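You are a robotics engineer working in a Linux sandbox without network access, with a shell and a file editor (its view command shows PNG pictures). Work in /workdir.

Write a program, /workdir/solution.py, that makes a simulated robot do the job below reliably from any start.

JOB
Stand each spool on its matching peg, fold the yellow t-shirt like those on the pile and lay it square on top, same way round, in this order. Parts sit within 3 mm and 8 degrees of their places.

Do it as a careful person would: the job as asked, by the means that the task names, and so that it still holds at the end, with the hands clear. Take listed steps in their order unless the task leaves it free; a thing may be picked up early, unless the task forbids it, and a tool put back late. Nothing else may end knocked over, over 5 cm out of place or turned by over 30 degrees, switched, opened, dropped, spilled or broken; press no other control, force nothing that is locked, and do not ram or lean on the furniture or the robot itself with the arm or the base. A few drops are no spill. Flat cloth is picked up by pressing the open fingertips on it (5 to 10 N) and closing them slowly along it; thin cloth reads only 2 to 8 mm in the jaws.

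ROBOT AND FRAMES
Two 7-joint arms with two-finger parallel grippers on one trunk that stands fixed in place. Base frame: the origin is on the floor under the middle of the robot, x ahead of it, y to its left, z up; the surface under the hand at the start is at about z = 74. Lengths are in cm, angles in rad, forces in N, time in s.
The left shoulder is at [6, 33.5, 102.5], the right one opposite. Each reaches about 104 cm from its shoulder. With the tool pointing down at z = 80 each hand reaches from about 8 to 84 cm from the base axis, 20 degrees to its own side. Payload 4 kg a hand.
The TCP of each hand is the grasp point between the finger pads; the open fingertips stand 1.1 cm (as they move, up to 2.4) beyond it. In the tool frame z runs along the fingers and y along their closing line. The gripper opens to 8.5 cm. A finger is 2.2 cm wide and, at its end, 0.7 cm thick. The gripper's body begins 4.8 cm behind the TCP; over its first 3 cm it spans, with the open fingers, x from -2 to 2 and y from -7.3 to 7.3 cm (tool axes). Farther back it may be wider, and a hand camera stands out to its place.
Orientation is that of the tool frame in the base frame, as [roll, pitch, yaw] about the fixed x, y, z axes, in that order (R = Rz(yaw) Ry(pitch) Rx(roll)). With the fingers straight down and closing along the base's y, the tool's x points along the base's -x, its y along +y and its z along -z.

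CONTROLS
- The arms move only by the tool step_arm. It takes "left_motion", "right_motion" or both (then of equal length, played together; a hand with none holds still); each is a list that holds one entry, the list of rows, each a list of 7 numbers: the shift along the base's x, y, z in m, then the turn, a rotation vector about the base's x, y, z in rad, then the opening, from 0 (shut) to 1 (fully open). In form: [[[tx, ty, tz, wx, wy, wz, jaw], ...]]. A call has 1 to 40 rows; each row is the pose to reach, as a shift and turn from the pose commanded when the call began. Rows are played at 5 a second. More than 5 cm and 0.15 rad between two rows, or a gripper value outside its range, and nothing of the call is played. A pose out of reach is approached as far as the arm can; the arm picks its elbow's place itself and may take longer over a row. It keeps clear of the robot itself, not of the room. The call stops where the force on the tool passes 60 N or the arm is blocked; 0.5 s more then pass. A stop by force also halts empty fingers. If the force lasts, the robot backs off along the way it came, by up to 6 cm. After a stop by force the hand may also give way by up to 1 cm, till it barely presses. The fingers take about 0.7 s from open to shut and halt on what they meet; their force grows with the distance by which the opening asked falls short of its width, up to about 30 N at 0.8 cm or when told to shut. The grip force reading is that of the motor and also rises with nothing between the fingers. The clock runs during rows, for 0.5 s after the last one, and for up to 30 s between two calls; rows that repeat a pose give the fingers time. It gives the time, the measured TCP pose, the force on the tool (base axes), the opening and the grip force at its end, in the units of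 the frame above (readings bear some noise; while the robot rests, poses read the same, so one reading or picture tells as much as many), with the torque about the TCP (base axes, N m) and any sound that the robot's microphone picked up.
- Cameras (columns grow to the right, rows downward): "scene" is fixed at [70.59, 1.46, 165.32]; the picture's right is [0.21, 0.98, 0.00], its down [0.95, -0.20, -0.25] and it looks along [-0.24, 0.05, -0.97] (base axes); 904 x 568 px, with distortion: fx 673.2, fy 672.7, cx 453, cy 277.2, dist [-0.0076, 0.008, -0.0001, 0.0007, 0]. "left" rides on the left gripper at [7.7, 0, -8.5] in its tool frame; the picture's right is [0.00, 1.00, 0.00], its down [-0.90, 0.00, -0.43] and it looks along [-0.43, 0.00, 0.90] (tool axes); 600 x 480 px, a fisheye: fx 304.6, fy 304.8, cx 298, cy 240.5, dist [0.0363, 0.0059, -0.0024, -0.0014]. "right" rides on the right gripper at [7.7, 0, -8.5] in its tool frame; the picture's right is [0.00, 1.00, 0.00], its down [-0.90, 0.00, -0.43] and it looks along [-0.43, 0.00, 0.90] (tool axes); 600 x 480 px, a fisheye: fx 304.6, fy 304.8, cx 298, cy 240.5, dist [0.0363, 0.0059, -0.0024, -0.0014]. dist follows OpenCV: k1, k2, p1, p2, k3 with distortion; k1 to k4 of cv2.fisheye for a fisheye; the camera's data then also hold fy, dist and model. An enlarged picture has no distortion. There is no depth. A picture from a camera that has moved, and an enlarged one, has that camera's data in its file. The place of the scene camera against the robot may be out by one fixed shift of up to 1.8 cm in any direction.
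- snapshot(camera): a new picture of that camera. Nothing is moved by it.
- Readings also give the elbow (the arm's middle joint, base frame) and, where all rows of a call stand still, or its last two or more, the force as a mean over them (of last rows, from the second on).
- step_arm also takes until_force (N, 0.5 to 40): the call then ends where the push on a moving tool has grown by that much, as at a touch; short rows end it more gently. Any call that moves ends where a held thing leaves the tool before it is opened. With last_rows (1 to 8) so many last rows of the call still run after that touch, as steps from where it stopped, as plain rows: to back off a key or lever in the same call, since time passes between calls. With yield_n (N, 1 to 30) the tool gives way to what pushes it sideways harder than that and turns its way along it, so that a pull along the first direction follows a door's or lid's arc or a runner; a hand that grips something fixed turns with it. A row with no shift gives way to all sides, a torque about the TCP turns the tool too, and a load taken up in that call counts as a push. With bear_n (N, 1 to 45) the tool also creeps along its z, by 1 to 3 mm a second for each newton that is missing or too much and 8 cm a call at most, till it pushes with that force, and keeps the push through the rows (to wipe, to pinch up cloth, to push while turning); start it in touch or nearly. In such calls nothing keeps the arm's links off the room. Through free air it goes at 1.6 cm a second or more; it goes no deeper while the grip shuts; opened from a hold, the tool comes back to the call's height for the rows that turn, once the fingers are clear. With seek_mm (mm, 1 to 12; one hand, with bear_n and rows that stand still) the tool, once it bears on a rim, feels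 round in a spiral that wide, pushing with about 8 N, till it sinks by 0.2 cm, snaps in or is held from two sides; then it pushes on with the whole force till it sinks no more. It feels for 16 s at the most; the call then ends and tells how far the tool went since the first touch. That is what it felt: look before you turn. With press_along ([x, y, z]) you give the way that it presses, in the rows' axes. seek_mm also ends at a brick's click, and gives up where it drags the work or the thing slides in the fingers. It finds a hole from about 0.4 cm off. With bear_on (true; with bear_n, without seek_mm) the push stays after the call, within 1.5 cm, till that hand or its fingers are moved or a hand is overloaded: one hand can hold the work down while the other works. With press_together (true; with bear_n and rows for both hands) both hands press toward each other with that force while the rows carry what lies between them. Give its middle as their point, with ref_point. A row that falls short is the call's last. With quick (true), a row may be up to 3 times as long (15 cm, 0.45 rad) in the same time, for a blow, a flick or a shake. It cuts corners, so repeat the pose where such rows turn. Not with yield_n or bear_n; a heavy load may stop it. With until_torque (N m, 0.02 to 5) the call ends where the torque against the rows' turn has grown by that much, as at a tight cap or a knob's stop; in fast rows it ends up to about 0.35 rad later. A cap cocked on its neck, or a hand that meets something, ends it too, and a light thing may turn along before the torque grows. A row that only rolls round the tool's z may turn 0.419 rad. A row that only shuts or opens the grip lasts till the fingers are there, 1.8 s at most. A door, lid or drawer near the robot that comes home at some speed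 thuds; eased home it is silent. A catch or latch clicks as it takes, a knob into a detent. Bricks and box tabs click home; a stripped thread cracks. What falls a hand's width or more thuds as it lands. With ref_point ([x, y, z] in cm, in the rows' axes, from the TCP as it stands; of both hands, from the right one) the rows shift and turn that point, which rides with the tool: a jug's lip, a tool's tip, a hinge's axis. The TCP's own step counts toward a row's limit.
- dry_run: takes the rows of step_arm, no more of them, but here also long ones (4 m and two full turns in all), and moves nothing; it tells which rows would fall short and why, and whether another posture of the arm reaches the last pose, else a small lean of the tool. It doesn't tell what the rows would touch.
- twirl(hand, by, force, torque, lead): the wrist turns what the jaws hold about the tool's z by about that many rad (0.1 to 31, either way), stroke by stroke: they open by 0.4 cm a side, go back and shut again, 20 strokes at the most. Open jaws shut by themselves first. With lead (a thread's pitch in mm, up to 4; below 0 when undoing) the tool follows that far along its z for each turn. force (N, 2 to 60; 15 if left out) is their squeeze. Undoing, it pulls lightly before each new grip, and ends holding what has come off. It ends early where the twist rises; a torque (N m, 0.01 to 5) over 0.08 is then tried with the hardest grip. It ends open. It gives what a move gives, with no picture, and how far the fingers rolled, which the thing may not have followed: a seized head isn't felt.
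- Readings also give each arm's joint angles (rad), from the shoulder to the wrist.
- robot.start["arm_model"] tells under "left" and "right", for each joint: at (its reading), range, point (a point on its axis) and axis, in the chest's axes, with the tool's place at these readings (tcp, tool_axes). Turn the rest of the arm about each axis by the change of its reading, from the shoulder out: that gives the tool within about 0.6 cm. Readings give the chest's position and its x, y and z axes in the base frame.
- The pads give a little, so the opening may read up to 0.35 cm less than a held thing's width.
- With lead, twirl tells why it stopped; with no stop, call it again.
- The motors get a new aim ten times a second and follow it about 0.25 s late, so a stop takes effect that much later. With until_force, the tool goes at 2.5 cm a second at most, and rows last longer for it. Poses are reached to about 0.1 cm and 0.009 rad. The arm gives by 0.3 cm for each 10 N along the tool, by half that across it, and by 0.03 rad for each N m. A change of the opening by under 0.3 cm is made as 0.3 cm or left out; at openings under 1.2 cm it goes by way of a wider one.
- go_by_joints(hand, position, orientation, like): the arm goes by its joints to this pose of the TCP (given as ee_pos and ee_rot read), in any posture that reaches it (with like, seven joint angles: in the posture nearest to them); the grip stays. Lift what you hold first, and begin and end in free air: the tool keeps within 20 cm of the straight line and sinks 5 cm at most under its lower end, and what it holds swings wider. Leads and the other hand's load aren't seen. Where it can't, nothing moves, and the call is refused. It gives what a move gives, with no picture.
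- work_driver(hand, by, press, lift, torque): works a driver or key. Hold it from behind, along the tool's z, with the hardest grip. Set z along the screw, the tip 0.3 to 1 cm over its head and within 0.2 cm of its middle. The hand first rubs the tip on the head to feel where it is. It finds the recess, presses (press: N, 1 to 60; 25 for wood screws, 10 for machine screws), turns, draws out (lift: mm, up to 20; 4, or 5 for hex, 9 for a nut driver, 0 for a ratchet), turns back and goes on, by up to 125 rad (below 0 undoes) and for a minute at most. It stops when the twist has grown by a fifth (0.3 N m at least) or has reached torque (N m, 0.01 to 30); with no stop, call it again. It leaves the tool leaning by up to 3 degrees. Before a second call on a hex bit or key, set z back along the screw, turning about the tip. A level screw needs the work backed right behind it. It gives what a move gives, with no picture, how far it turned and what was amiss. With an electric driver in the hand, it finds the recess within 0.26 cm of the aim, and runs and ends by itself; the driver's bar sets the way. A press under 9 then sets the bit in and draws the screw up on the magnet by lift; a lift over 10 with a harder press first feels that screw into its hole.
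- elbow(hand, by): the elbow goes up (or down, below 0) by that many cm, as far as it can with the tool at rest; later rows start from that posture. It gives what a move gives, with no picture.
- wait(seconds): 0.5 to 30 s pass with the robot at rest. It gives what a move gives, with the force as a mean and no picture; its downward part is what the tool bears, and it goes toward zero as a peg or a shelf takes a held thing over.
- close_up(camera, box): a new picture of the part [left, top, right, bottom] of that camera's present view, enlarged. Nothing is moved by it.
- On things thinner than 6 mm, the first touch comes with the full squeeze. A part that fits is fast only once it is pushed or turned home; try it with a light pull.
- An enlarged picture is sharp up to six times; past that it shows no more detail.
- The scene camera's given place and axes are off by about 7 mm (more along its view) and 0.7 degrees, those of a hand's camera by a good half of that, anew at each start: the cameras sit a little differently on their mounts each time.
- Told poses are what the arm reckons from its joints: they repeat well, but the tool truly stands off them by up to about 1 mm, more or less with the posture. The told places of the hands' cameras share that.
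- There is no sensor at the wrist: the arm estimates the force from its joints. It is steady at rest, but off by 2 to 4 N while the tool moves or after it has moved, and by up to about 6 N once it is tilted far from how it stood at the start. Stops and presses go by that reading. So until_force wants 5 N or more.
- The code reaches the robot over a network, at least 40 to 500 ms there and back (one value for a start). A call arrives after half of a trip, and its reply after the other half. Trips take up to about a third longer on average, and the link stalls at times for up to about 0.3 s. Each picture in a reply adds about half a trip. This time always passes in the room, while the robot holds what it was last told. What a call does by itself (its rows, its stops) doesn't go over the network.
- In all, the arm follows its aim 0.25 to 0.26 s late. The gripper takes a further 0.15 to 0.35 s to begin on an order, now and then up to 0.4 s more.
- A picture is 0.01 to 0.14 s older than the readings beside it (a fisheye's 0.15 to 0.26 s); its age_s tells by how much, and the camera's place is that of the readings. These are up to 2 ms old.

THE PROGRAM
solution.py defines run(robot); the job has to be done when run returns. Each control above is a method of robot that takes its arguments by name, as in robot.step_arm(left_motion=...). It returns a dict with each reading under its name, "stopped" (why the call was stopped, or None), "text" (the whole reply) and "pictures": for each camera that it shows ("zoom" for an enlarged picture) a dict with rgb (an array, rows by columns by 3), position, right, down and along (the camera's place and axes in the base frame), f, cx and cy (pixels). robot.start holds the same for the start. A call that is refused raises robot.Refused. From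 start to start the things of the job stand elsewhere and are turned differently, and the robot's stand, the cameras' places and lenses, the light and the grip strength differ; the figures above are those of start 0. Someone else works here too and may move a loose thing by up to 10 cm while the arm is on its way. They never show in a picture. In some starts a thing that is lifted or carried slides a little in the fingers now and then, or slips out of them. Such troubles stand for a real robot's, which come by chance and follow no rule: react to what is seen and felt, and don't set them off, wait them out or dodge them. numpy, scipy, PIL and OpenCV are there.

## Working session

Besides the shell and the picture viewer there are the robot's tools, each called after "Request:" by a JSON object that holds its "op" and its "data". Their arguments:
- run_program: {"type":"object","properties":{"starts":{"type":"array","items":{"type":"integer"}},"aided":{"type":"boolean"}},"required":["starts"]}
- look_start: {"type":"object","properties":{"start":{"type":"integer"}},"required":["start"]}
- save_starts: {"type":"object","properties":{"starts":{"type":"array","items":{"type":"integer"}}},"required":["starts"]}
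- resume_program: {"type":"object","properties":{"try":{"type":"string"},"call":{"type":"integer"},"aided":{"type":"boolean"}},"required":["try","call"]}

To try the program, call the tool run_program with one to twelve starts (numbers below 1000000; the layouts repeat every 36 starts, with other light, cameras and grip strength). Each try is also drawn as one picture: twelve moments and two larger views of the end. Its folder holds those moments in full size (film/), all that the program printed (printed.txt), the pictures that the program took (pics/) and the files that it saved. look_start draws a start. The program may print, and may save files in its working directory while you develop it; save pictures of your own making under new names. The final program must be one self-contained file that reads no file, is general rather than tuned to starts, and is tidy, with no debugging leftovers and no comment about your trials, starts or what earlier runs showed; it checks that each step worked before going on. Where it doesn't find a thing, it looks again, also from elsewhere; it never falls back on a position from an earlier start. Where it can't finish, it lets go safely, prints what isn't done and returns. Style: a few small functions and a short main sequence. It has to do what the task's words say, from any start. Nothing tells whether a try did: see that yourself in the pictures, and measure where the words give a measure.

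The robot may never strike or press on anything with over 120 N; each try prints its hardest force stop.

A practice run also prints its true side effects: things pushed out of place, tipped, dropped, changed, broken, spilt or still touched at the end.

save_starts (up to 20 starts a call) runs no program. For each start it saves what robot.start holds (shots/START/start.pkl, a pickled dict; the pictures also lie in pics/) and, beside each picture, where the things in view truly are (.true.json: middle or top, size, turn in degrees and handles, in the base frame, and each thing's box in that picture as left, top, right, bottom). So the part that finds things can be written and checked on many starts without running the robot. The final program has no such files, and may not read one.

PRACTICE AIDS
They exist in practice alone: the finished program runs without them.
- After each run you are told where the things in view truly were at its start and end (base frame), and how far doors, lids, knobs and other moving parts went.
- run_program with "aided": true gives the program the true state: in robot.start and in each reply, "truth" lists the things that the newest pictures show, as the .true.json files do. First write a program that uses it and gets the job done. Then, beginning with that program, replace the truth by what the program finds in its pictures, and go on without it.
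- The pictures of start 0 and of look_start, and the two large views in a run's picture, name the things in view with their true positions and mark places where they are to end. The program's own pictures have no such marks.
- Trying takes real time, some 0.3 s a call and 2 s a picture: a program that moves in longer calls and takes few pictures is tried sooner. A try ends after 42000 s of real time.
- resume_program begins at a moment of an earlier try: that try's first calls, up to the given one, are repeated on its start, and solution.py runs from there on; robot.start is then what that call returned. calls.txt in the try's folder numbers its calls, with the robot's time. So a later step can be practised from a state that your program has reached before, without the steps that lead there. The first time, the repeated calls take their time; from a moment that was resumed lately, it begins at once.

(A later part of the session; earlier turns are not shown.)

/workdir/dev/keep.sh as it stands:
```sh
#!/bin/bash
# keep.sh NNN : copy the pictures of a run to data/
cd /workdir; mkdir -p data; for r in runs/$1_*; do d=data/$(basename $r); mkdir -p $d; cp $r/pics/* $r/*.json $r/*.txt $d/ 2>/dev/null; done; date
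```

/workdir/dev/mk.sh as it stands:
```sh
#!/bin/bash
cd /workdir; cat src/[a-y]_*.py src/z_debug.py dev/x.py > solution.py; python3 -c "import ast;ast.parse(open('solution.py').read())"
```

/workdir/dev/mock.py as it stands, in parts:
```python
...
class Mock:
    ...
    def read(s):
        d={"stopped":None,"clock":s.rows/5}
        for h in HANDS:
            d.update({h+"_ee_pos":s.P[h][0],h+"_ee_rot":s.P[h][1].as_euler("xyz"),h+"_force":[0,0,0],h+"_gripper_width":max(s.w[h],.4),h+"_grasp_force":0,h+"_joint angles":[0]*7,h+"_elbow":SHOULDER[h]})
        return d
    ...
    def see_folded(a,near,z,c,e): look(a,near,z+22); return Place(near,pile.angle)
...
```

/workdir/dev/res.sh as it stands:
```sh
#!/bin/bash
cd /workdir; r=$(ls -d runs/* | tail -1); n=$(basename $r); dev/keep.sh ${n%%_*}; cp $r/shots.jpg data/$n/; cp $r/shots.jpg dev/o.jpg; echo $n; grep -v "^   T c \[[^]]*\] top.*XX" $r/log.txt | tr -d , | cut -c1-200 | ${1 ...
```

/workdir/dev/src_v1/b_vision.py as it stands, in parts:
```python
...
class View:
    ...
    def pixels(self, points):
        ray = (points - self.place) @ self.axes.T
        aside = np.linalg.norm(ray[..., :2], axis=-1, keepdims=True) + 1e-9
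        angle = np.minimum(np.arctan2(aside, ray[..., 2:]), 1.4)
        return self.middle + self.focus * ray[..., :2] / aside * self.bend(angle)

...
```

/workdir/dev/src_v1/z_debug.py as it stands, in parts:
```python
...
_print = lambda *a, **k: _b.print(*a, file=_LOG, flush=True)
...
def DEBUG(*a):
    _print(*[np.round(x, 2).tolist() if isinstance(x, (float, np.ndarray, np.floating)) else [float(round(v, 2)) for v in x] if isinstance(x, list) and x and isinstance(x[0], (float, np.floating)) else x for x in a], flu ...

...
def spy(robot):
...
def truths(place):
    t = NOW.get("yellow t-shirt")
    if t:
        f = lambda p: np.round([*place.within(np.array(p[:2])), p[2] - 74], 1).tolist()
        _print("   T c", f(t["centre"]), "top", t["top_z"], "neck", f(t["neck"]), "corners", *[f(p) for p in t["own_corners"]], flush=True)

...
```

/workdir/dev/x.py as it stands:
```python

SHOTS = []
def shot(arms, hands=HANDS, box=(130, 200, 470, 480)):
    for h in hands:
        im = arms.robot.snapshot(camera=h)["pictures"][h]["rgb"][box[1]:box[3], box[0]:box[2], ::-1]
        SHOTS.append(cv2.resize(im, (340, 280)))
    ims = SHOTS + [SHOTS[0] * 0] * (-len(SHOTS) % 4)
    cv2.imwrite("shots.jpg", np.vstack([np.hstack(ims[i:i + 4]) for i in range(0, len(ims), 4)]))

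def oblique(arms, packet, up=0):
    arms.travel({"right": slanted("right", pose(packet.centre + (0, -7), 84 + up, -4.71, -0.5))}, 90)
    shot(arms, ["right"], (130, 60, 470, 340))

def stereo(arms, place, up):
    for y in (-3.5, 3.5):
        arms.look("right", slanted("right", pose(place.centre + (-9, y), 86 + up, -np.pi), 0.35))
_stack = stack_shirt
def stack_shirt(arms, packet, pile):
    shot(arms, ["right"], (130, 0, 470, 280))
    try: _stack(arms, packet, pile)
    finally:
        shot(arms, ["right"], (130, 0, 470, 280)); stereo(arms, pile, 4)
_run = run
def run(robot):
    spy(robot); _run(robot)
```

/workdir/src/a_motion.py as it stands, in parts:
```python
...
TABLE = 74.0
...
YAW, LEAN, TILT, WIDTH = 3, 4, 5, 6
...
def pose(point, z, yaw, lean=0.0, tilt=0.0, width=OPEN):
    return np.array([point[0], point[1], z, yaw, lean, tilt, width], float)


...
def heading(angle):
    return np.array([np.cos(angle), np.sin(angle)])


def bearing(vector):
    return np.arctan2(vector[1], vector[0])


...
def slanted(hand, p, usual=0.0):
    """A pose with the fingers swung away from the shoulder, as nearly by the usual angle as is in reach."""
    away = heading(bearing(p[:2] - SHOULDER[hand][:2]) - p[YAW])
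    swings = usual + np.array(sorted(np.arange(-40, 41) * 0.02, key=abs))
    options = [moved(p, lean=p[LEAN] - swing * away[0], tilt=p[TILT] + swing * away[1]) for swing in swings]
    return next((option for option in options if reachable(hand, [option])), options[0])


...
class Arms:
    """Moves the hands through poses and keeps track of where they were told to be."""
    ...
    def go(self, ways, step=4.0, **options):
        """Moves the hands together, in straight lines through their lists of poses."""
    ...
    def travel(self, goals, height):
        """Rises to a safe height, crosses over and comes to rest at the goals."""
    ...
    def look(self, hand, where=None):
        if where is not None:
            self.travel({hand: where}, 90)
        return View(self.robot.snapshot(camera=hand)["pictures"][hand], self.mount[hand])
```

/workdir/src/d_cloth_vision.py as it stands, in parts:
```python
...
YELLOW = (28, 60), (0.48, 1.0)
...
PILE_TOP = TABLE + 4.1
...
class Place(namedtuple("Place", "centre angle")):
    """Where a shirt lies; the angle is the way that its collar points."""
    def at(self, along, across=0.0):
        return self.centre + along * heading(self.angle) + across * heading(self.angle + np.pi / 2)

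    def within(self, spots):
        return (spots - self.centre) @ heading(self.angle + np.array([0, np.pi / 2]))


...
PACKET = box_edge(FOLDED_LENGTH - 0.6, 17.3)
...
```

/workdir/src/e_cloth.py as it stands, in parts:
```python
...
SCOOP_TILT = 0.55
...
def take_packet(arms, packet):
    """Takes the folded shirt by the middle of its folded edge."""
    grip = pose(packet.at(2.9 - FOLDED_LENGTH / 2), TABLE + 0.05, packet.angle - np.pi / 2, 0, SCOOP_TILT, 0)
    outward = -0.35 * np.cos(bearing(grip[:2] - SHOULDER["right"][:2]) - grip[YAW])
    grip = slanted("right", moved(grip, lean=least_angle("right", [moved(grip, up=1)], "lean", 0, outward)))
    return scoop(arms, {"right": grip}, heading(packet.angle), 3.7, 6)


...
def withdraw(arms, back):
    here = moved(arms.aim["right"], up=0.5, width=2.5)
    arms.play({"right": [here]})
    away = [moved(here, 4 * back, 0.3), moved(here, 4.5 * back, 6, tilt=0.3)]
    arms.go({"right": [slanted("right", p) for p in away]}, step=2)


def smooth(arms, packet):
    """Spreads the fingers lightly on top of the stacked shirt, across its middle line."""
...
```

View /workdir/dev/o.jpg

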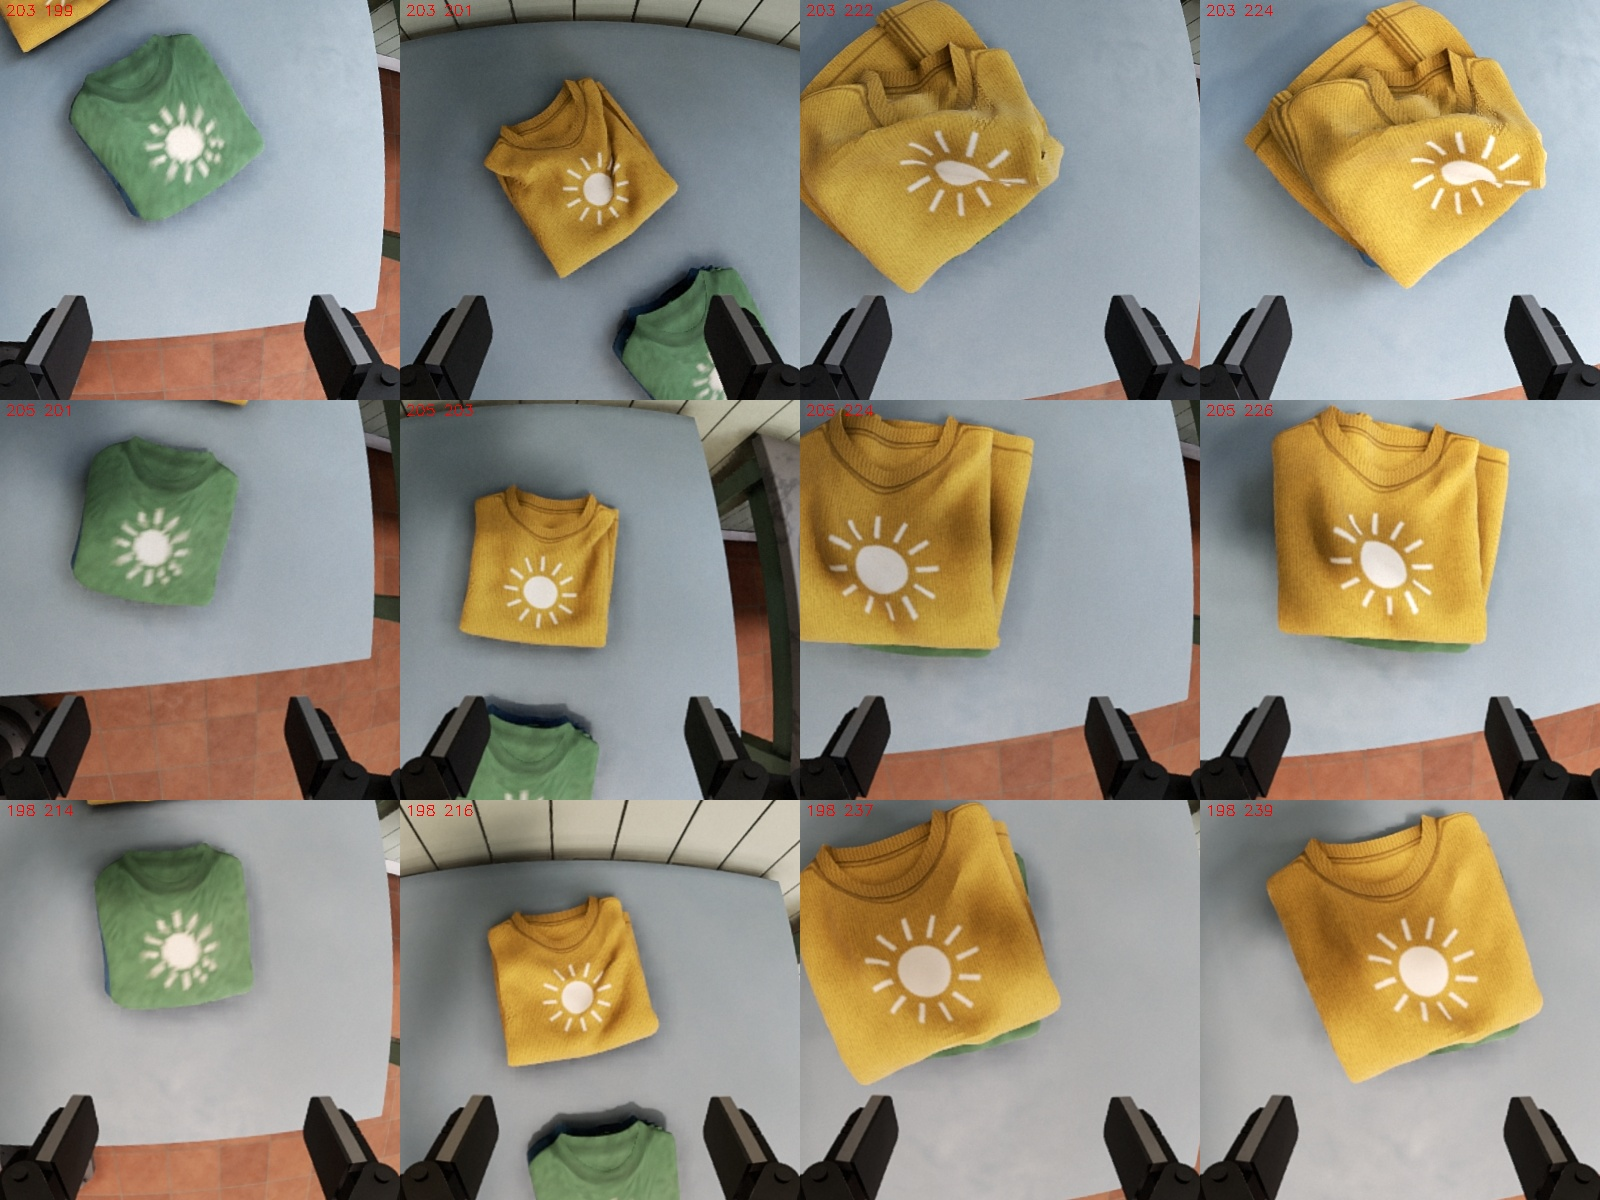

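```bash
cd /workdir; cat > dev/x_side.py <<'E'

CASES = {203: ([13.51, -10.43, 77.8, 0.31, 0.42, -0.33], (75.43, -63.02, 32.33), (98.67, -48.03, 33.06)),
         205: ([41.58, -35.81, -41.45, 0.64, -0.11, -0.31], (63.41, -66.73, -13.16), (90.61, -72.61, -11.27)),
         198: ([-4.23, -13.75, 30.88, 0.11, 0.55, 0.55], (71.32, -57.23, 5.71), (98.96, -53.79, 10.11))}
SHOTS = []
def add(im, note=""):
    im = cv2.resize(np.ascontiguousarray(im[..., ::-1]), (400, 280), interpolation=cv2.INTER_AREA)
    cv2.putText(im, note, (5, 15), 0, .5, (0, 0, 255), 1); SHOTS.append(im)
    ims = SHOTS + [SHOTS[0] * 0] * (-len(SHOTS) % 4)
    cv2.imwrite("shots.jpg", np.vstack([np.hstack(ims[i:i + 4]) for i in range(0, len(ims), 4)]))
WATCH = {}
def watch(arms, pile, along=6):
    mid = pile.at(along); at = pile.at(along, 30)
    arms.travel({"left": pose(at, 79, bearing(mid - at) + np.pi, 1.35)}, 88)
    v = arms.look("left")
    px = v.pixels(np.array([[*pile.at(along + a), z] for a in (-21, 21) for z in (72, 92)]))
    c, w = px.mean(0), np.ptp(px[:, 0]) / 2
    WATCH["box"] = [int(max(0, c[0] - w)), int(max(0, c[1] - 0.7 * w)), int(min(599, c[0] + w)), int(min(479, c[1] + 0.7 * w))]
def side(arms, note=""):
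    add(arms.robot.close_up(camera="left", box=WATCH["box"])["pictures"]["zoom"]["rgb"], note)
def top(arms, pile, note=""):
    packet = see_folded(arms, pile.centre, PILE_TOP + 2, YELLOW, PACKET)
    DEBUG("FINAL", note, pile.within(packet.centre), np.degrees(packet.angle - pile.angle))
    add(arms.robot.snapshot(camera="right")["pictures"]["right"]["rgb"][0:280, 100:500], note)
    return packet
def run(robot):
    spy(robot); arms = Arms(robot)
    mount, pile, packet = min(CASES.values(), key=lambda c: np.linalg.norm(arms.aim["right"][:2] + (12, 0) - c[2][:2]))
    arms.mount["right"] = np.array(mount) / 100
    pile, packet = (Place(np.array(p[:2]), np.radians(p[2])) for p in (pile, packet))
    watch(arms, pile)
    test(arms, packet, pile)
S = SCOOP_TILT
WAY = [(19.5, 5, S), (15.7, 9, S), (9.5, 12.5, S), (3, 14, S), (-0.9, 14.5, S), (-4.4, 11, S), (-6.8, 7.5, 0.5), (-7.5, 5.4, 0.5), (-5.9, 5.2, 0.5)]
def test(arms, packet, pile):
    take_packet(arms, packet)
    for k, (along, up, tilt) in enumerate(WAY):
        arms.go({"right": [slanted("right", pose(pile.at(along), TABLE + up, pile.angle - np.pi / 2, 0, tilt, 0))]}, step=2.3)
        if k: side(arms, f"{along} {up}")
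    withdraw(arms, -heading(pile.angle)); side(arms, "withdrawn")
    top(arms, pile, "before smooth")
    smooth(arms, pile); side(arms, "smoothed")
    top(arms, pile, "after")
E
cat > dev/wx.sh <<'E'
#!/bin/bash
cd /workdir; cp dev/x_side.py dev/x.py; echo "$1" >> dev/x.py; dev/mk.sh
E
chmod +x dev/wx.sh; dev/wx.sh ''; for s in 203 205 198; do grep -n snapshot runs/041_start$s/calls.txt | tail -7 | tr '\n' ';'; echo; done
```

```text
158:158 332.2 s snapshot;164:164 349.1 s snapshot;166:166 352.2 s snapshot;182:182 392.1 s snapshot;183:183 392.4 s snapshot;185:185 394.5 s snapshot;187:187 396.6 s snapshot;
157:157 362.4 s snapshot;163:163 381.6 s snapshot;165:165 385.2 s snapshot;181:181 427.6 s snapshot;182:182 428.2 s snapshot;184:184 430.8 s snapshot;186:186 433.4 s snapshot;
170:170 394.3 s snapshot;176:176 404.8 s snapshot;178:178 408.3 s snapshot;194:194 448.3 s snapshot;195:195 448.7 s snapshot;197:197 451.0 s snapshot;199:199 453.4 s snapshot;
```

Request:
{"op": "resume_program", "data": {"try": "041_start203", "call": 166, "aided": true}}

```text
start 203: the program ran to its end; ended at 412 s after 40 calls; force stops 0; side effects: none; picture: runs/042_start203/film.png
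truly, at the start (base frame, cm): red spool middle [58.6, -4.7, 76.0], turned 122.0 degrees; white spool middle [55.9, 5.2, 76.0], turned -102.0 degrees; blue spool middle [60.1, 21.8, 76.0], turned -160.0 degrees; orange spool middle [71.5, 3.4, 76.0], turned -176.0 degrees; green spool middle [62.5, 1.6, 76.0], turned 98.0 degrees; yellow t-shirt middle [72.5, -25.0, 74.2], its own corners (two of the hem, then the upper outer ends) [[52.0, -40.0, 74.2], [52.0, -9.9, 74.3], [82.6, -1.9, 74.3], [82.6, -48.0, 74.3]], the middle of its top edge [90.5, -25.0, 74.2], 100% lying open; spool holder middle [69.0, 14.5, 76.3], turned 0.0 degrees
truly, at the end (base frame, cm): red spool middle [59.9, 14.6, 77.6], turned 158.0 degrees; white spool middle [64.5, 14.6, 77.6], turned -72.0 degrees; blue spool middle [69.1, 14.6, 77.6], turned -125.0 degrees; orange spool middle [73.7, 14.6, 77.6], turned -150.0 degrees; green spool middle [78.2, 14.6, 77.6], turned 127.0 degrees; yellow t-shirt middle [74.5, -61.3, 79.3], its own corners (two of the hem, then the upper outer ends) [[78.9, -51.9, 79.0], [85.3, -59.2, 79.6], [72.6, -55.8, 79.4], [75.6, -60.1, 78.5]], the middle of its top edge [81.5, -56.4, 79.8], 27% lying open; folded green t-shirt middle [75.3, -62.6, 77.0], turned -58.0 degrees; folded blue t-shirt middle [75.4, -62.1, 75.0], turned -61.0 degrees
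```

```bash
cd /workdir; dev/res.sh
```

```text
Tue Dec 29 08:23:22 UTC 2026
042_start203
scoop [0.52] [2.5] [-0.26] [0.56]
folded [75.2 -61.86] 39.03 misfit 1.27 print [-3.94 -0.54] extent [-9.25 -8.76] [9.49 8.49]
   T c [-0.3 0.3 5.4] top 81.7 neck [8.4 -0.8 6.1] corners [9.0 4.5 5.4] [9.5 -4.7 5.4] [1.5 5.5 5.7] [1.4 0.9 4.5]
FINAL before smooth [0.42 1.1] 6.7
spread 3.7 0.05 0.09
spread 5.2 0.09 0.13
folded [75.01 -61.2] 37.41 misfit 1.61 print [-3.16 -0.91] extent [-9.14 -8.83] [9.32 9.23]
   T c [-0.5 0.2 5.3] top 81.9 neck [8.1 -0.1 5.8] corners [8.7 5.0 5.0] [9.4 -4.7 5.6] [1.4 5.8 5.4] [1.1 0.5 4.5]
FINAL after [0.62 1.76] 5.08
```

View /workdir/dev/o.jpg

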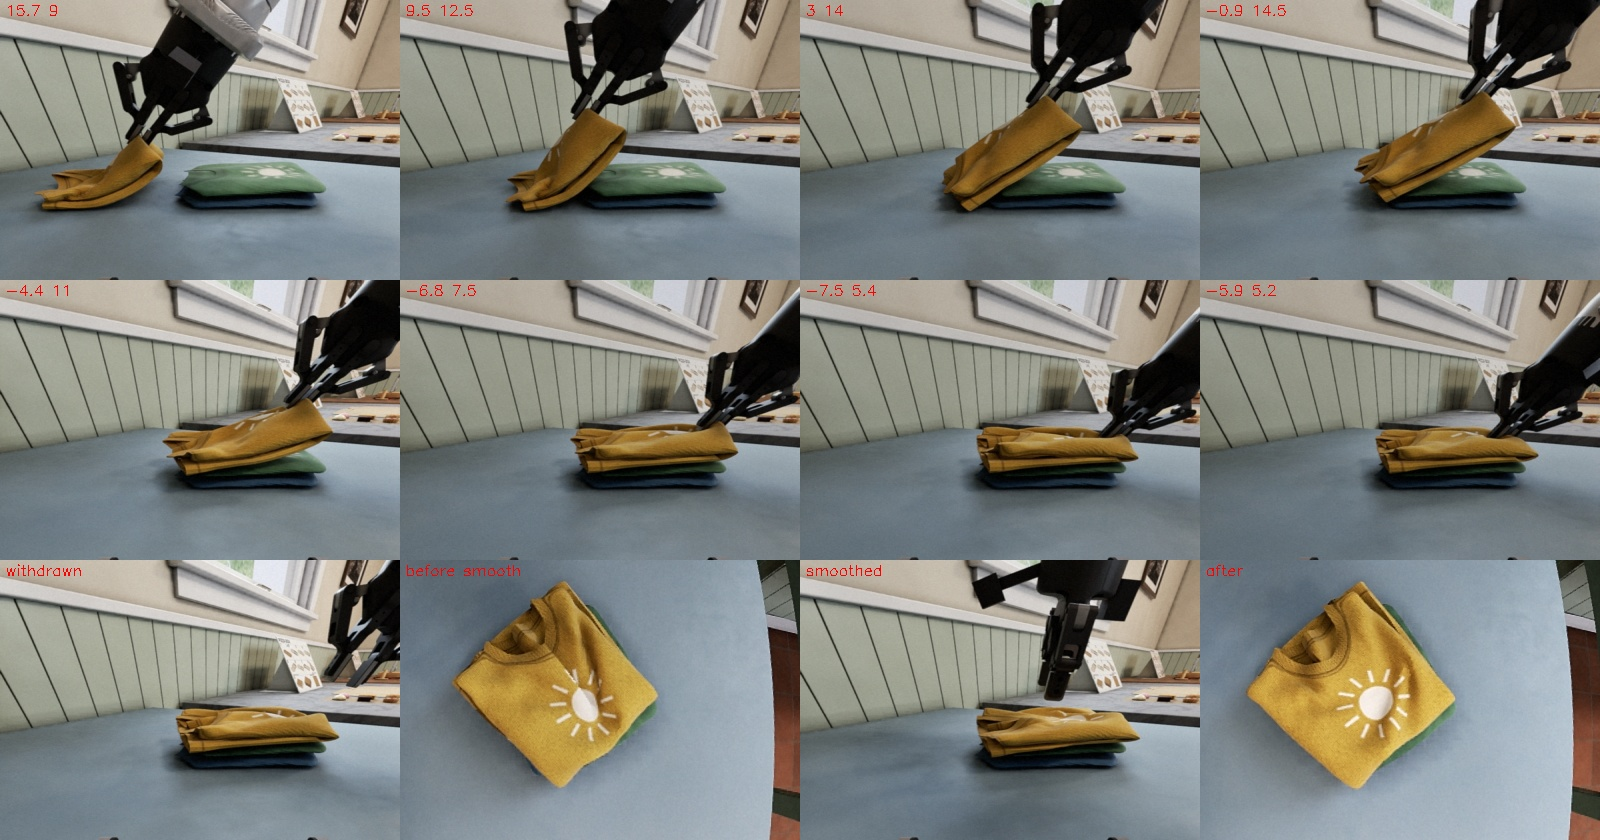

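```bash
cd /workdir; tail -22 data/041_start203/trace.txt | sed -E 's/l tcp.* r tcp/r/' | cut -c1-150; dev/wx.sh '
def test(arms, packet, pile):
    take_packet(arms, packet); side(arms, "taken")
    play = Arms.play
    def spied(self, *a, **k):
        r = play(self, *a, **k); side(arms, "%.1f" % arms.push("right")); return r
    Arms.play = spied
    draw_onto(arms, pile); withdraw(arms, -heading(pile.angle)); smooth(arms, pile)
    Arms.play = play
    top(arms, pile, "after")
'
```

```text
step_arm 352.1 r [86, -48, 100] el [41, -41, 124] q [-0.2, 1.0, -0.1, 0.4, 0.1, 1.2, 0.1]
step_arm 358.2 r [91, -52, 83] el [43, -51, 113] q [-0.4, 1.3, -0.5, 0.5, 0.2, 0.8, 2.5]
step_arm 359.8 r [91, -53, 78] el [43, -51, 111] q [-0.4, 1.4, -0.5, 0.5, 0.3, 0.8, 2.6]
step_arm 363.6 r [92, -52, 77] el [44, -50, 109] q [-0.4, 1.4, -0.5, 0.4, 0.3, 0.8, 2.6]
step_arm 368.4 r [69, -67, 81] el [29, -64, 118] q [-0.9, 1.2, -0.7, 0.9, 0.2, 1.0, 2.7]
step_arm 369.8 r [69, -67, 82] el [29, -64, 119] q [-0.9, 1.2, -0.7, 0.9, 0.2, 1.0, 2.7]
step_arm 371.7 r [66, -69, 88] el [30, -61, 122] q [-0.8, 1.1, -0.6, 0.8, 0.3, 1.2, 2.6]
step_arm 375.9 r [71, -65, 87] el [40, -52, 120] q [-0.5, 1.2, -0.2, 0.5, 0.1, 1.4, 1.0]
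step_arm 377.6 r [71, -65, 82] el [40, -52, 118] q [-0.5, 1.2, -0.2, 0.6, 0.1, 1.3, 1.0]
step_arm 380.3 r [71, -65, 81] el [40, -52, 118] q [-0.5, 1.2, -0.1, 0.6, 0.1, 1.3, 1.0]
step_arm 381.4 r [71, -65, 86] el [40, -52, 119] q [-0.5, 1.2, -0.1, 0.5, 0.1, 1.4, 1.0]
step_arm 383.2 r [76, -62, 87] el [42, -49, 117] q [-0.4, 1.2, -0.1, 0.3, 0.1, 1.4, 0.9]
step_arm 384.9 r [76, -62, 82] el [42, -50, 116] q [-0.4, 1.2, -0.1, 0.5, 0.1, 1.3, 0.9]
step_arm 388.0 r [76, -62, 81] el [42, -50, 116] q [-0.4, 1.2, -0.1, 0.5, 0.1, 1.3, 0.9]
step_arm 389.1 r [76, -62, 86] el [41, -50, 119] q [-0.4, 1.2, -0.1, 0.5, 0.1, 1.3, 0.9]
step_arm 391.9 r [63, -63, 104] el [26, -45, 137] q [-0.5, 0.6, -0.1, 1.1, 0.0, 1.2, 0.4]
step_arm 394.4 r [66, -66, 92] el [30, -48, 133] q [-0.5, 0.7, -0.1, 1.2, 0.0, 0.8, 0.5]
step_arm 396.5 r [66, -59, 92] el [30, -45, 135] q [-0.4, 0.7, -0.1, 1.4, 0.0, 0.8, 0.4]
step_arm 397.6 r [66, -59, 92] el [30, -45, 135] q [-0.4, 0.7, -0.1, 1.4, 0.0, 0.8, 0.4]
step_arm 399.4 r [66, -59, 92] el [30, -45, 135] q [-0.4, 0.7, -0.1, 1.4, 0.0, 0.8, 0.4]
step_arm 400.3 r [66, -59, 92] el [30, -45, 135] q [-0.4, 0.7, -0.1, 1.4, 0.0, 0.8, 0.4]
step_arm 403.7 r [46, -29, 104] el [16, -34, 143] q [-0.0, 0.2, -0.1, 1.6, 0.0, 1.3, -0.1]
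```

Request:
{"op": "resume_program", "data": {"try": "041_start203", "call": 166, "aided": true}}

```text
start 203: the program ran to its end; ended at 404 s after 31 calls; force stops 0; side effects: none; picture: runs/043_start203/film.png
truly, at the start (base frame, cm): red spool middle [58.6, -4.7, 76.0], turned 122.0 degrees; white spool middle [55.9, 5.2, 76.0], turned -102.0 degrees; blue spool middle [60.1, 21.8, 76.0], turned -160.0 degrees; orange spool middle [71.5, 3.4, 76.0], turned -176.0 degrees; green spool middle [62.5, 1.6, 76.0], turned 98.0 degrees; yellow t-shirt middle [72.5, -25.0, 74.2], its own corners (two of the hem, then the upper outer ends) [[52.0, -40.0, 74.2], [52.0, -9.9, 74.3], [82.6, -1.9, 74.3], [82.6, -48.0, 74.3]], the middle of its top edge [90.5, -25.0, 74.2], 100% lying open; spool holder middle [69.0, 14.5, 76.3], turned 0.0 degrees
truly, at the end (base frame, cm): red spool middle [59.9, 14.6, 77.6], turned 158.0 degrees; white spool middle [64.5, 14.6, 77.6], turned -72.0 degrees; blue spool middle [69.1, 14.6, 77.6], turned -125.0 degrees; orange spool middle [73.7, 14.6, 77.6], turned -150.0 degrees; green spool middle [78.2, 14.6, 77.6], turned 127.0 degrees; yellow t-shirt middle [73.8, -60.6, 79.3], its own corners (two of the hem, then the upper outer ends) [[78.8, -51.9, 79.0], [84.5, -58.7, 79.6], [72.0, -55.0, 79.8], [74.7, -59.1, 78.6]], the middle of its top edge [80.8, -55.9, 79.0], 27% lying open; folded green t-shirt middle [75.3, -62.6, 77.0], turned -58.0 degrees; folded blue t-shirt middle [75.4, -62.1, 75.0], turned -61.0 degrees
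```

```bash
cd /workdir; dev/res.sh
```

```text
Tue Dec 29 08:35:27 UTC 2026
043_start203
scoop [0.52] [2.2] [-0.26] [0.56]
drawn 0.52 2.1
spread 3.0 0.05 0.09
spread 4.0 0.09 0.13
folded [74.16 -60.58] 35.79 misfit 1.65 print [-3.1 -0.46] extent [-9.07 -8.89] [9.6 9.48]
   T c [-0.3 0.2 5.3] top 82.0 neck [8.1 -0.1 5.0] corners [8.8 4.3 5.0] [9.5 -4.5 5.6] [1.5 5.8 5.8] [1.3 0.9 4.6]
FINAL after [0.23 2.74] 3.46
```

View /workdir/dev/o.jpg

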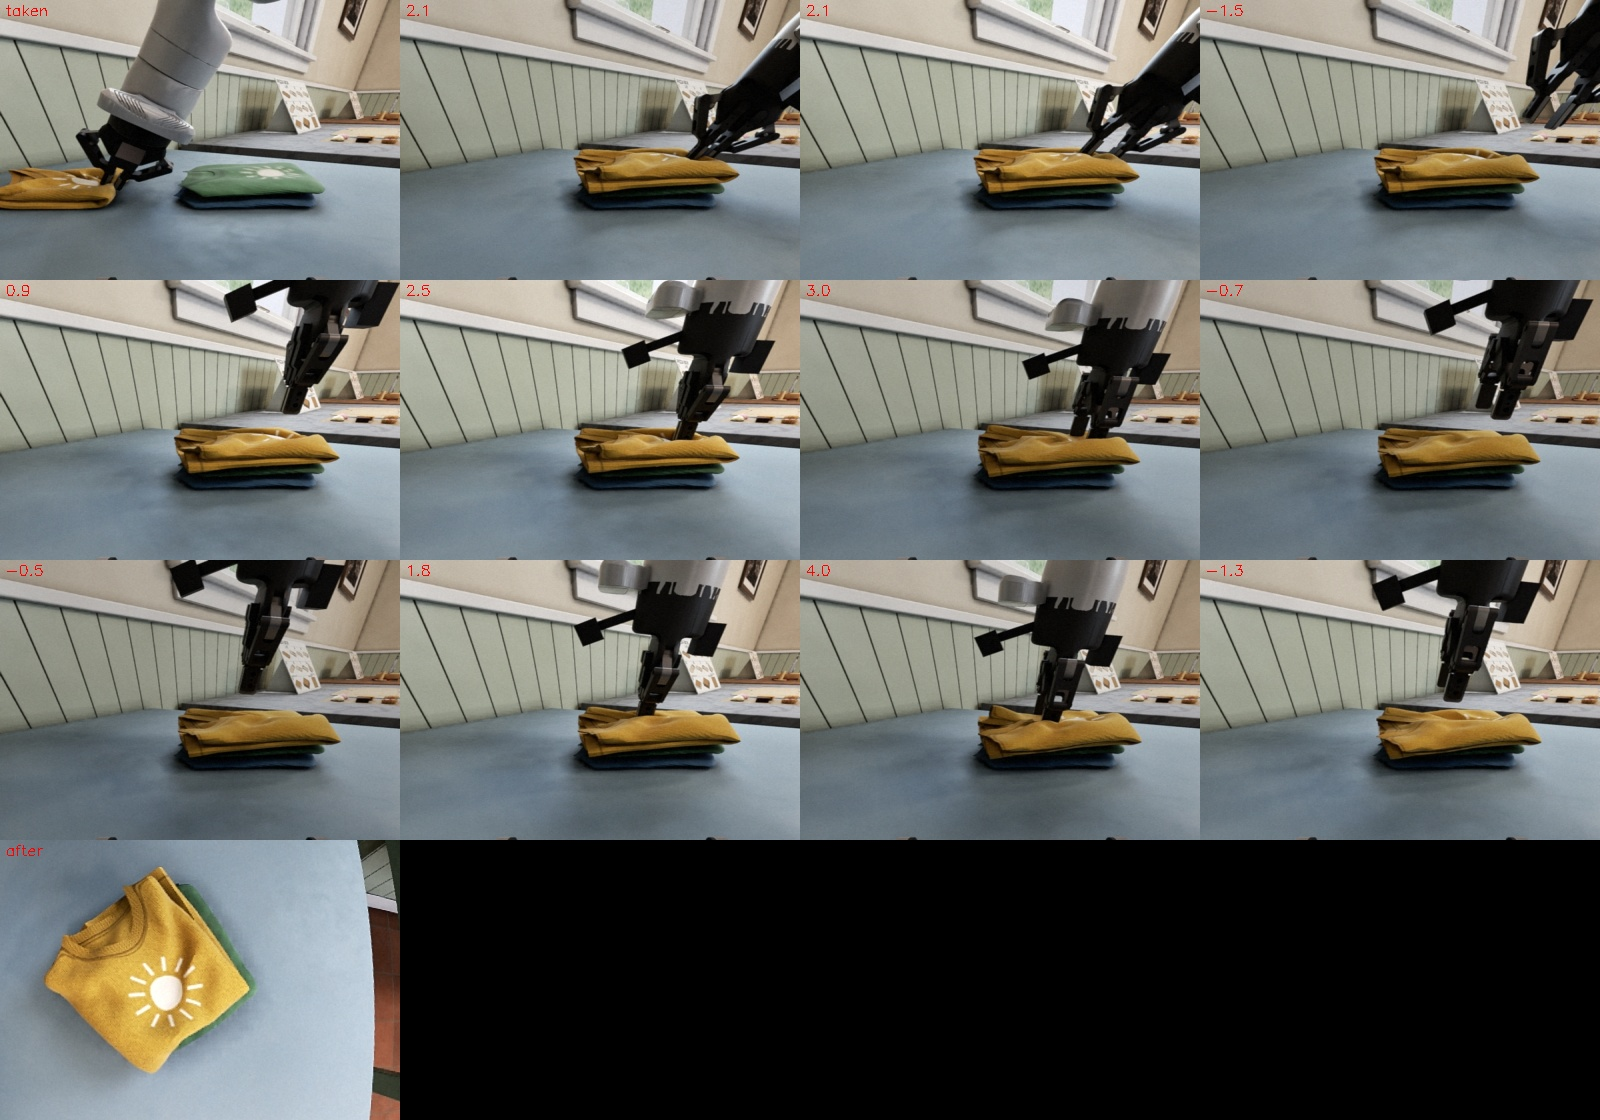

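```bash
cd /workdir; tail -3 runs/043_start203/calls.txt; head -3 runs/043_start203/calls.txt; python3 - <<'E'
s=open('/workdir/dev/x_side.py').read()
s=s.replace("key=lambda c: np.linalg.norm(arms.aim[\"right\"][:2] + (12, 0) - c[2][:2]))","key=lambda c: min(np.linalg.norm(arms.aim[\"right\"][:2] + (12, 0) - c[k][:2]) for k in (1, 2))) if CASE is None else CASES[CASE]")
s=s.replace("SHOTS = []","SHOTS = []; CASE = None")
open('/workdir/dev/x_side.py','w').write(s)
E
dev/wx.sh 'CASE = 203
def pat(arms, pile, s, end=9.7):
    poses = [slanted("right", pose(pile.at(0, s * a), PILE_TOP - 0.2 - shortening(OPEN), pile.angle - np.pi / 2)) for a in (15, end, 12)]
    arms.travel({"right": moved(poses[0], up=6)}, CLEAR)
    arms.go({"right": poses[:2]}, step=1.5, pressing=True)
    DEBUG("pat", poses[1], arms.reading["right_force"]); side(arms, "pat")
    arms.go({"right": [poses[2], slanted("right", moved(poses[2], up=6))]})
def test(arms, packet, pile):
    pat(arms, pile, 1); top(arms, pile, "left")
    pat(arms, pile, -1); top(arms, pile, "right")
'
```

```text
195 403.2 s step_arm
196 403.4 s snapshot
197 403.9 s snapshot
1 8.9 s go_by_joints
2 17.1 s go_by_joints
3 20.6 s step_arm
```

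Request:
{"op": "resume_program", "data": {"try": "043_start203", "call": 197, "aided": true}}

```text
start 203: the program ran to its end; ended at 439 s after 16 calls; force stops 0; side effects: none; picture: runs/044_start203/film.png
truly, at the start (base frame, cm): red spool middle [58.6, -4.7, 76.0], turned 122.0 degrees; white spool middle [55.9, 5.2, 76.0], turned -102.0 degrees; blue spool middle [60.1, 21.8, 76.0], turned -160.0 degrees; orange spool middle [71.5, 3.4, 76.0], turned -176.0 degrees; green spool middle [62.5, 1.6, 76.0], turned 98.0 degrees; yellow t-shirt middle [72.5, -25.0, 74.2], its own corners (two of the hem, then the upper outer ends) [[52.0, -40.0, 74.2], [52.0, -9.9, 74.3], [82.6, -1.9, 74.3], [82.6, -48.0, 74.3]], the middle of its top edge [90.5, -25.0, 74.2], 100% lying open; spool holder middle [69.0, 14.5, 76.3], turned 0.0 degrees
truly, at the end (base frame, cm): red spool middle [59.9, 14.6, 77.6], turned 158.0 degrees; white spool middle [64.5, 14.6, 77.6], turned -72.0 degrees; blue spool middle [69.1, 14.6, 77.6], turned -125.0 degrees; orange spool middle [73.7, 14.6, 77.6], turned -150.0 degrees; green spool middle [78.2, 14.6, 77.6], turned 127.0 degrees; yellow t-shirt middle [73.1, -60.9, 79.3], its own corners (two of the hem, then the upper outer ends) [[77.7, -51.7, 78.9], [83.8, -58.8, 79.6], [71.2, -55.4, 79.8], [73.9, -59.4, 78.6]], the middle of its top edge [80.1, -56.1, 78.9], 27% lying open; folded green t-shirt middle [74.6, -62.8, 77.0], turned -57.0 degrees; folded blue t-shirt middle [75.1, -61.9, 75.0], turned -60.0 degrees
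```

```bash
cd /workdir; dev/res.sh
```

```text
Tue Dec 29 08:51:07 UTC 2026
044_start203
pat [70.24 -54.82 76.6 -1.01 0.0 0.0 8.5] [-1.0 0.6 0.4]
folded [74.7 -61.81] 33.97 misfit 1.38 print [-3.18 -0.23] extent [-9.07 -8.73] [9.57 8.98]
   T c [-0.3 0.4 5.4] top 82.0 neck [8.1 0.1 4.9] corners [8.9 5.0 4.9] [9.4 -4.4 5.6] [1.6 5.9 5.8] [1.2 1.1 4.6]
FINAL left [0.03 1.42] 1.64
pat [80.62 -71.22 76.6 -1.01 -0.33 0.19 8.5] [2.0 -2.8 3.8]
folded [73.63 -60.99] 37.09 misfit 1.46 print [-3.17 -0.34] extent [-9.12 -8.7] [9.44 9.03]
   T c [-0.4 0.4 5.3] top 82.0 neck [8.1 -0.0 4.9] corners [8.8 5.0 4.9] [9.4 -4.4 5.6] [1.4 5.9 5.8] [1.2 1.1 4.6]
FINAL right [-0.43 2.68] 4.76
```

View /workdir/dev/o.jpg

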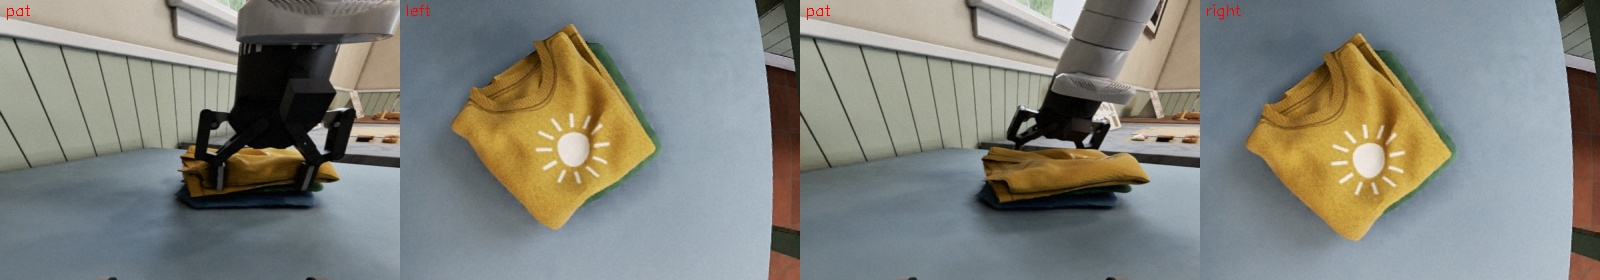

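```bash
cd /workdir; cat >> dev/x_side.py <<'E'
def T(arms, place, note):
    arms.robot.snapshot(camera="left"); _print(note, end=" "); truths(place)
def logged_draw(arms, pile, lean=None):
    T(arms, pile, "taken")
    for k, (along, up, tilt) in enumerate(WAY):
        p = slanted("right", pose(pile.at(along), TABLE + up, pile.angle - np.pi / 2, lean or 0, tilt, 0))
        arms.go({"right": [p]}, step=2.3)
        if k in (1, 2, 3, 5, 8): T(arms, pile, f"{along} {up} lean {p[LEAN]:.2f} tilt {p[TILT]:.2f}")
    withdraw(arms, -heading(pile.angle)); side(arms, "withdrawn")
    top(arms, pile, "drawn"); T(arms, pile, "end")
E
dev/wx.sh 'CASE = 203
def test(arms, packet, pile):
    T(arms, pile, "before"); take_packet(arms, packet); logged_draw(arms, pile)
'
```

```text
(no output)
```

Request:
{"op": "resume_program", "data": {"try": "041_start203", "call": 166, "aided": true}}

```text
start 203: the program ran to its end; ended at 391 s after 28 calls; force stops 0; side effects: none; picture: runs/045_start203/film.png
truly, at the start (base frame, cm): red spool middle [58.6, -4.7, 76.0], turned 122.0 degrees; white spool middle [55.9, 5.2, 76.0], turned -102.0 degrees; blue spool middle [60.1, 21.8, 76.0], turned -160.0 degrees; orange spool middle [71.5, 3.4, 76.0], turned -176.0 degrees; green spool middle [62.5, 1.6, 76.0], turned 98.0 degrees; yellow t-shirt middle [72.5, -25.0, 74.2], its own corners (two of the hem, then the upper outer ends) [[52.0, -40.0, 74.2], [52.0, -9.9, 74.3], [82.6, -1.9, 74.3], [82.6, -48.0, 74.3]], the middle of its top edge [90.5, -25.0, 74.2], 100% lying open; spool holder middle [69.0, 14.5, 76.3], turned 0.0 degrees
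truly, at the end (base frame, cm): red spool middle [59.9, 14.6, 77.6], turned 158.0 degrees; white spool middle [64.5, 14.6, 77.6], turned -72.0 degrees; blue spool middle [69.1, 14.6, 77.6], turned -125.0 degrees; orange spool middle [73.7, 14.6, 77.6], turned -150.0 degrees; green spool middle [78.2, 14.6, 77.6], turned 127.0 degrees; yellow t-shirt middle [74.8, -61.9, 79.4], its own corners (two of the hem, then the upper outer ends) [[79.3, -53.0, 79.5], [85.5, -59.5, 79.4], [73.2, -56.6, 79.7], [75.5, -60.3, 78.5]], the middle of its top edge [82.3, -57.4, 79.9], 27% lying open; folded green t-shirt middle [75.3, -62.6, 77.0], turned -58.0 degrees; folded blue t-shirt middle [75.4, -62.1, 75.0], turned -61.0 degrees
```

```bash
cd /workdir; dev/res.sh; dev/wx.sh 'CASE = 203
def test(arms, packet, pile):
    take_packet(arms, packet); logged_draw(arms, pile, arms.aim["right"][LEAN])
'
```

```text
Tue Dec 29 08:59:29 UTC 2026
045_start203
before
   T c [26.8 0.5 1.3] top 77.5 neck [36.1 0.0 1.2] corners [34.8 3.4 1.5] [35.6 -3.8 1.6] [28.1 5.6 1.6] [27.6 1.0 0.5]
scoop [0.52] [2.5] [-0.26] [0.56]
taken
   T c [26.9 0.5 1.3] top 77.6 neck [36.1 0.1 1.2] corners [34.9 3.5 1.5] [35.6 -3.8 1.5] [28.2 5.7 1.6] [27.7 1.1 0.5]
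15.7 9 lean -0.09 tilt 0.63
   T c [19.9 0.9 3.4] top 84.6 neck [28.4 1.2 0.9] corners [26.9 4.9 1.4] [28.2 -2.8 1.4] [20.5 6.2 2.1] [20.0 1.6 0.9]
9.5 12.5 lean -0.02 tilt 0.56
   T c [11.9 1.3 5.4] top 88.3 neck [18.8 2.1 0.8] corners [17.1 5.8 1.3] [18.8 -2.0 1.3] [11.6 6.4 3.8] [11.7 2.1 3.3]
3 14 lean 0.00 tilt 0.55
   T c [7.2 1.3 7.4] top 89.9 neck [14.5 2.0 2.2] corners [12.8 6.6 1.3] [14.6 -2.0 1.2] [7.6 6.5 6.2] [7.9 2.2 6.0]
-4.4 11 lean 0.00 tilt 0.55
   T c [1.7 1.3 6.8] top 86.8 neck [10.6 1.6 4.7] corners [9.8 6.9 5.1] [11.5 -2.7 4.8] [2.9 6.5 5.8] [2.8 2.3 5.1]
-5.9 5.2 lean 0.00 tilt 0.50
   T c [0.2 1.3 5.4] top 81.7 neck [8.9 1.2 5.9] corners [8.6 6.4 5.5] [10.4 -2.4 5.4] [1.5 6.6 5.7] [1.5 2.3 4.5]
folded [75.18 -61.93] 39.11 misfit 1.3 print [-3.99 -0.75] extent [-9.27 -8.73] [9.53 8.56]
   T c [-0.3 0.3 5.4] top 81.7 neck [8.4 -1.0 5.9] corners [8.8 4.3 5.5] [9.5 -4.6 5.4] [1.8 5.4 5.7] [1.3 1.1 4.5]
FINAL drawn [0.38 1.06] 6.78
end
   T c [0.1 1.3 5.4] top 81.7 neck [8.8 1.1 5.9] corners [8.6 6.4 5.5] [10.4 -2.4 5.4] [1.5 6.6 5.7] [1.5 2.3 4.5]
```

Request:
{"op": "resume_program", "data": {"try": "041_start203", "call": 166, "aided": true}}

```text
start 203: the program ran to its end; ended at 390 s after 27 calls; force stops 0; side effects: none; picture: runs/046_start203/film.png
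truly, at the start (base frame, cm): red spool middle [58.6, -4.7, 76.0], turned 122.0 degrees; white spool middle [55.9, 5.2, 76.0], turned -102.0 degrees; blue spool middle [60.1, 21.8, 76.0], turned -160.0 degrees; orange spool middle [71.5, 3.4, 76.0], turned -176.0 degrees; green spool middle [62.5, 1.6, 76.0], turned 98.0 degrees; yellow t-shirt middle [72.5, -25.0, 74.2], its own corners (two of the hem, then the upper outer ends) [[52.0, -40.0, 74.2], [52.0, -9.9, 74.3], [82.6, -1.9, 74.3], [82.6, -48.0, 74.3]], the middle of its top edge [90.5, -25.0, 74.2], 100% lying open; spool holder middle [69.0, 14.5, 76.3], turned 0.0 degrees
truly, at the end (base frame, cm): red spool middle [59.9, 14.6, 77.6], turned 158.0 degrees; white spool middle [64.5, 14.6, 77.6], turned -72.0 degrees; blue spool middle [69.1, 14.6, 77.6], turned -125.0 degrees; orange spool middle [73.7, 14.6, 77.6], turned -150.0 degrees; green spool middle [78.2, 14.6, 77.6], turned 127.0 degrees; yellow t-shirt middle [75.2, -62.4, 79.4], its own corners (two of the hem, then the upper outer ends) [[80.7, -53.7, 79.3], [86.0, -61.0, 79.3], [73.7, -57.0, 79.8], [76.2, -61.0, 78.6]], the middle of its top edge [82.1, -58.3, 78.6], 28% lying open; folded green t-shirt middle [75.3, -62.6, 77.0], turned -58.0 degrees; folded blue t-shirt middle [75.4, -62.1, 75.0], turned -61.0 degrees
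```

```bash
cd /workdir; dev/res.sh
```

```text
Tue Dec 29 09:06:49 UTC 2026
046_start203
scoop [0.52] [2.5] [-0.26] [0.56]
taken
   T c [26.9 0.5 1.3] top 77.6 neck [36.1 0.1 1.2] corners [34.9 3.5 1.5] [35.6 -3.8 1.5] [28.1 5.6 1.6] [27.7 1.1 0.5]
15.7 9 lean -0.26 tilt 0.55
   T c [19.8 0.4 3.3] top 84.4 neck [28.2 0.1 0.8] corners [26.9 3.7 1.4] [27.8 -3.9 1.4] [20.4 5.6 1.7] [19.8 0.9 0.7]
9.5 12.5 lean -0.26 tilt 0.55
   T c [12.1 0.4 5.4] top 88.0 neck [19.4 -0.0 0.8] corners [18.1 3.8 1.3] [18.8 -4.1 1.2] [12.5 5.6 3.5] [11.8 0.8 3.0]
3 14 lean -0.26 tilt 0.55
   T c [7.3 0.6 7.4] top 89.4 neck [14.2 -0.2 1.8] corners [13.7 4.6 1.3] [14.3 -4.2 1.2] [8.5 5.9 6.2] [8.1 1.1 5.7]
-4.4 11 lean -0.26 tilt 0.55
   T c [1.9 0.7 6.7] top 86.4 neck [10.5 0.0 4.4] corners [10.4 5.3 4.9] [11.2 -4.2 4.7] [3.4 6.0 5.7] [2.9 1.3 4.9]
-5.9 5.2 lean -0.26 tilt 0.50
   T c [0.3 0.7 5.4] top 81.7 neck [8.2 0.4 4.6] corners [9.4 5.1 5.3] [10.0 -3.9 5.3] [1.8 6.0 5.8] [1.7 1.3 4.6]
folded [75.49 -62.44] 34.26 misfit 1.35 print [-3.89 -0.79] extent [-9.36 -8.8] [9.62 8.53]
   T c [-0.2 0.2 5.4] top 81.7 neck [7.8 -0.3 4.6] corners [9.2 4.3 5.3] [9.5 -4.7 5.3] [1.6 5.5 5.8] [1.4 0.8 4.6]
FINAL drawn [0.36 0.46] 1.93
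end
   T c [0.1 0.6 5.4] top 81.7 neck [8.2 0.4 4.6] corners [9.4 5.1 5.3] [10.0 -3.9 5.3] [1.8 6.0 5.8] [1.7 1.3 4.6]
```

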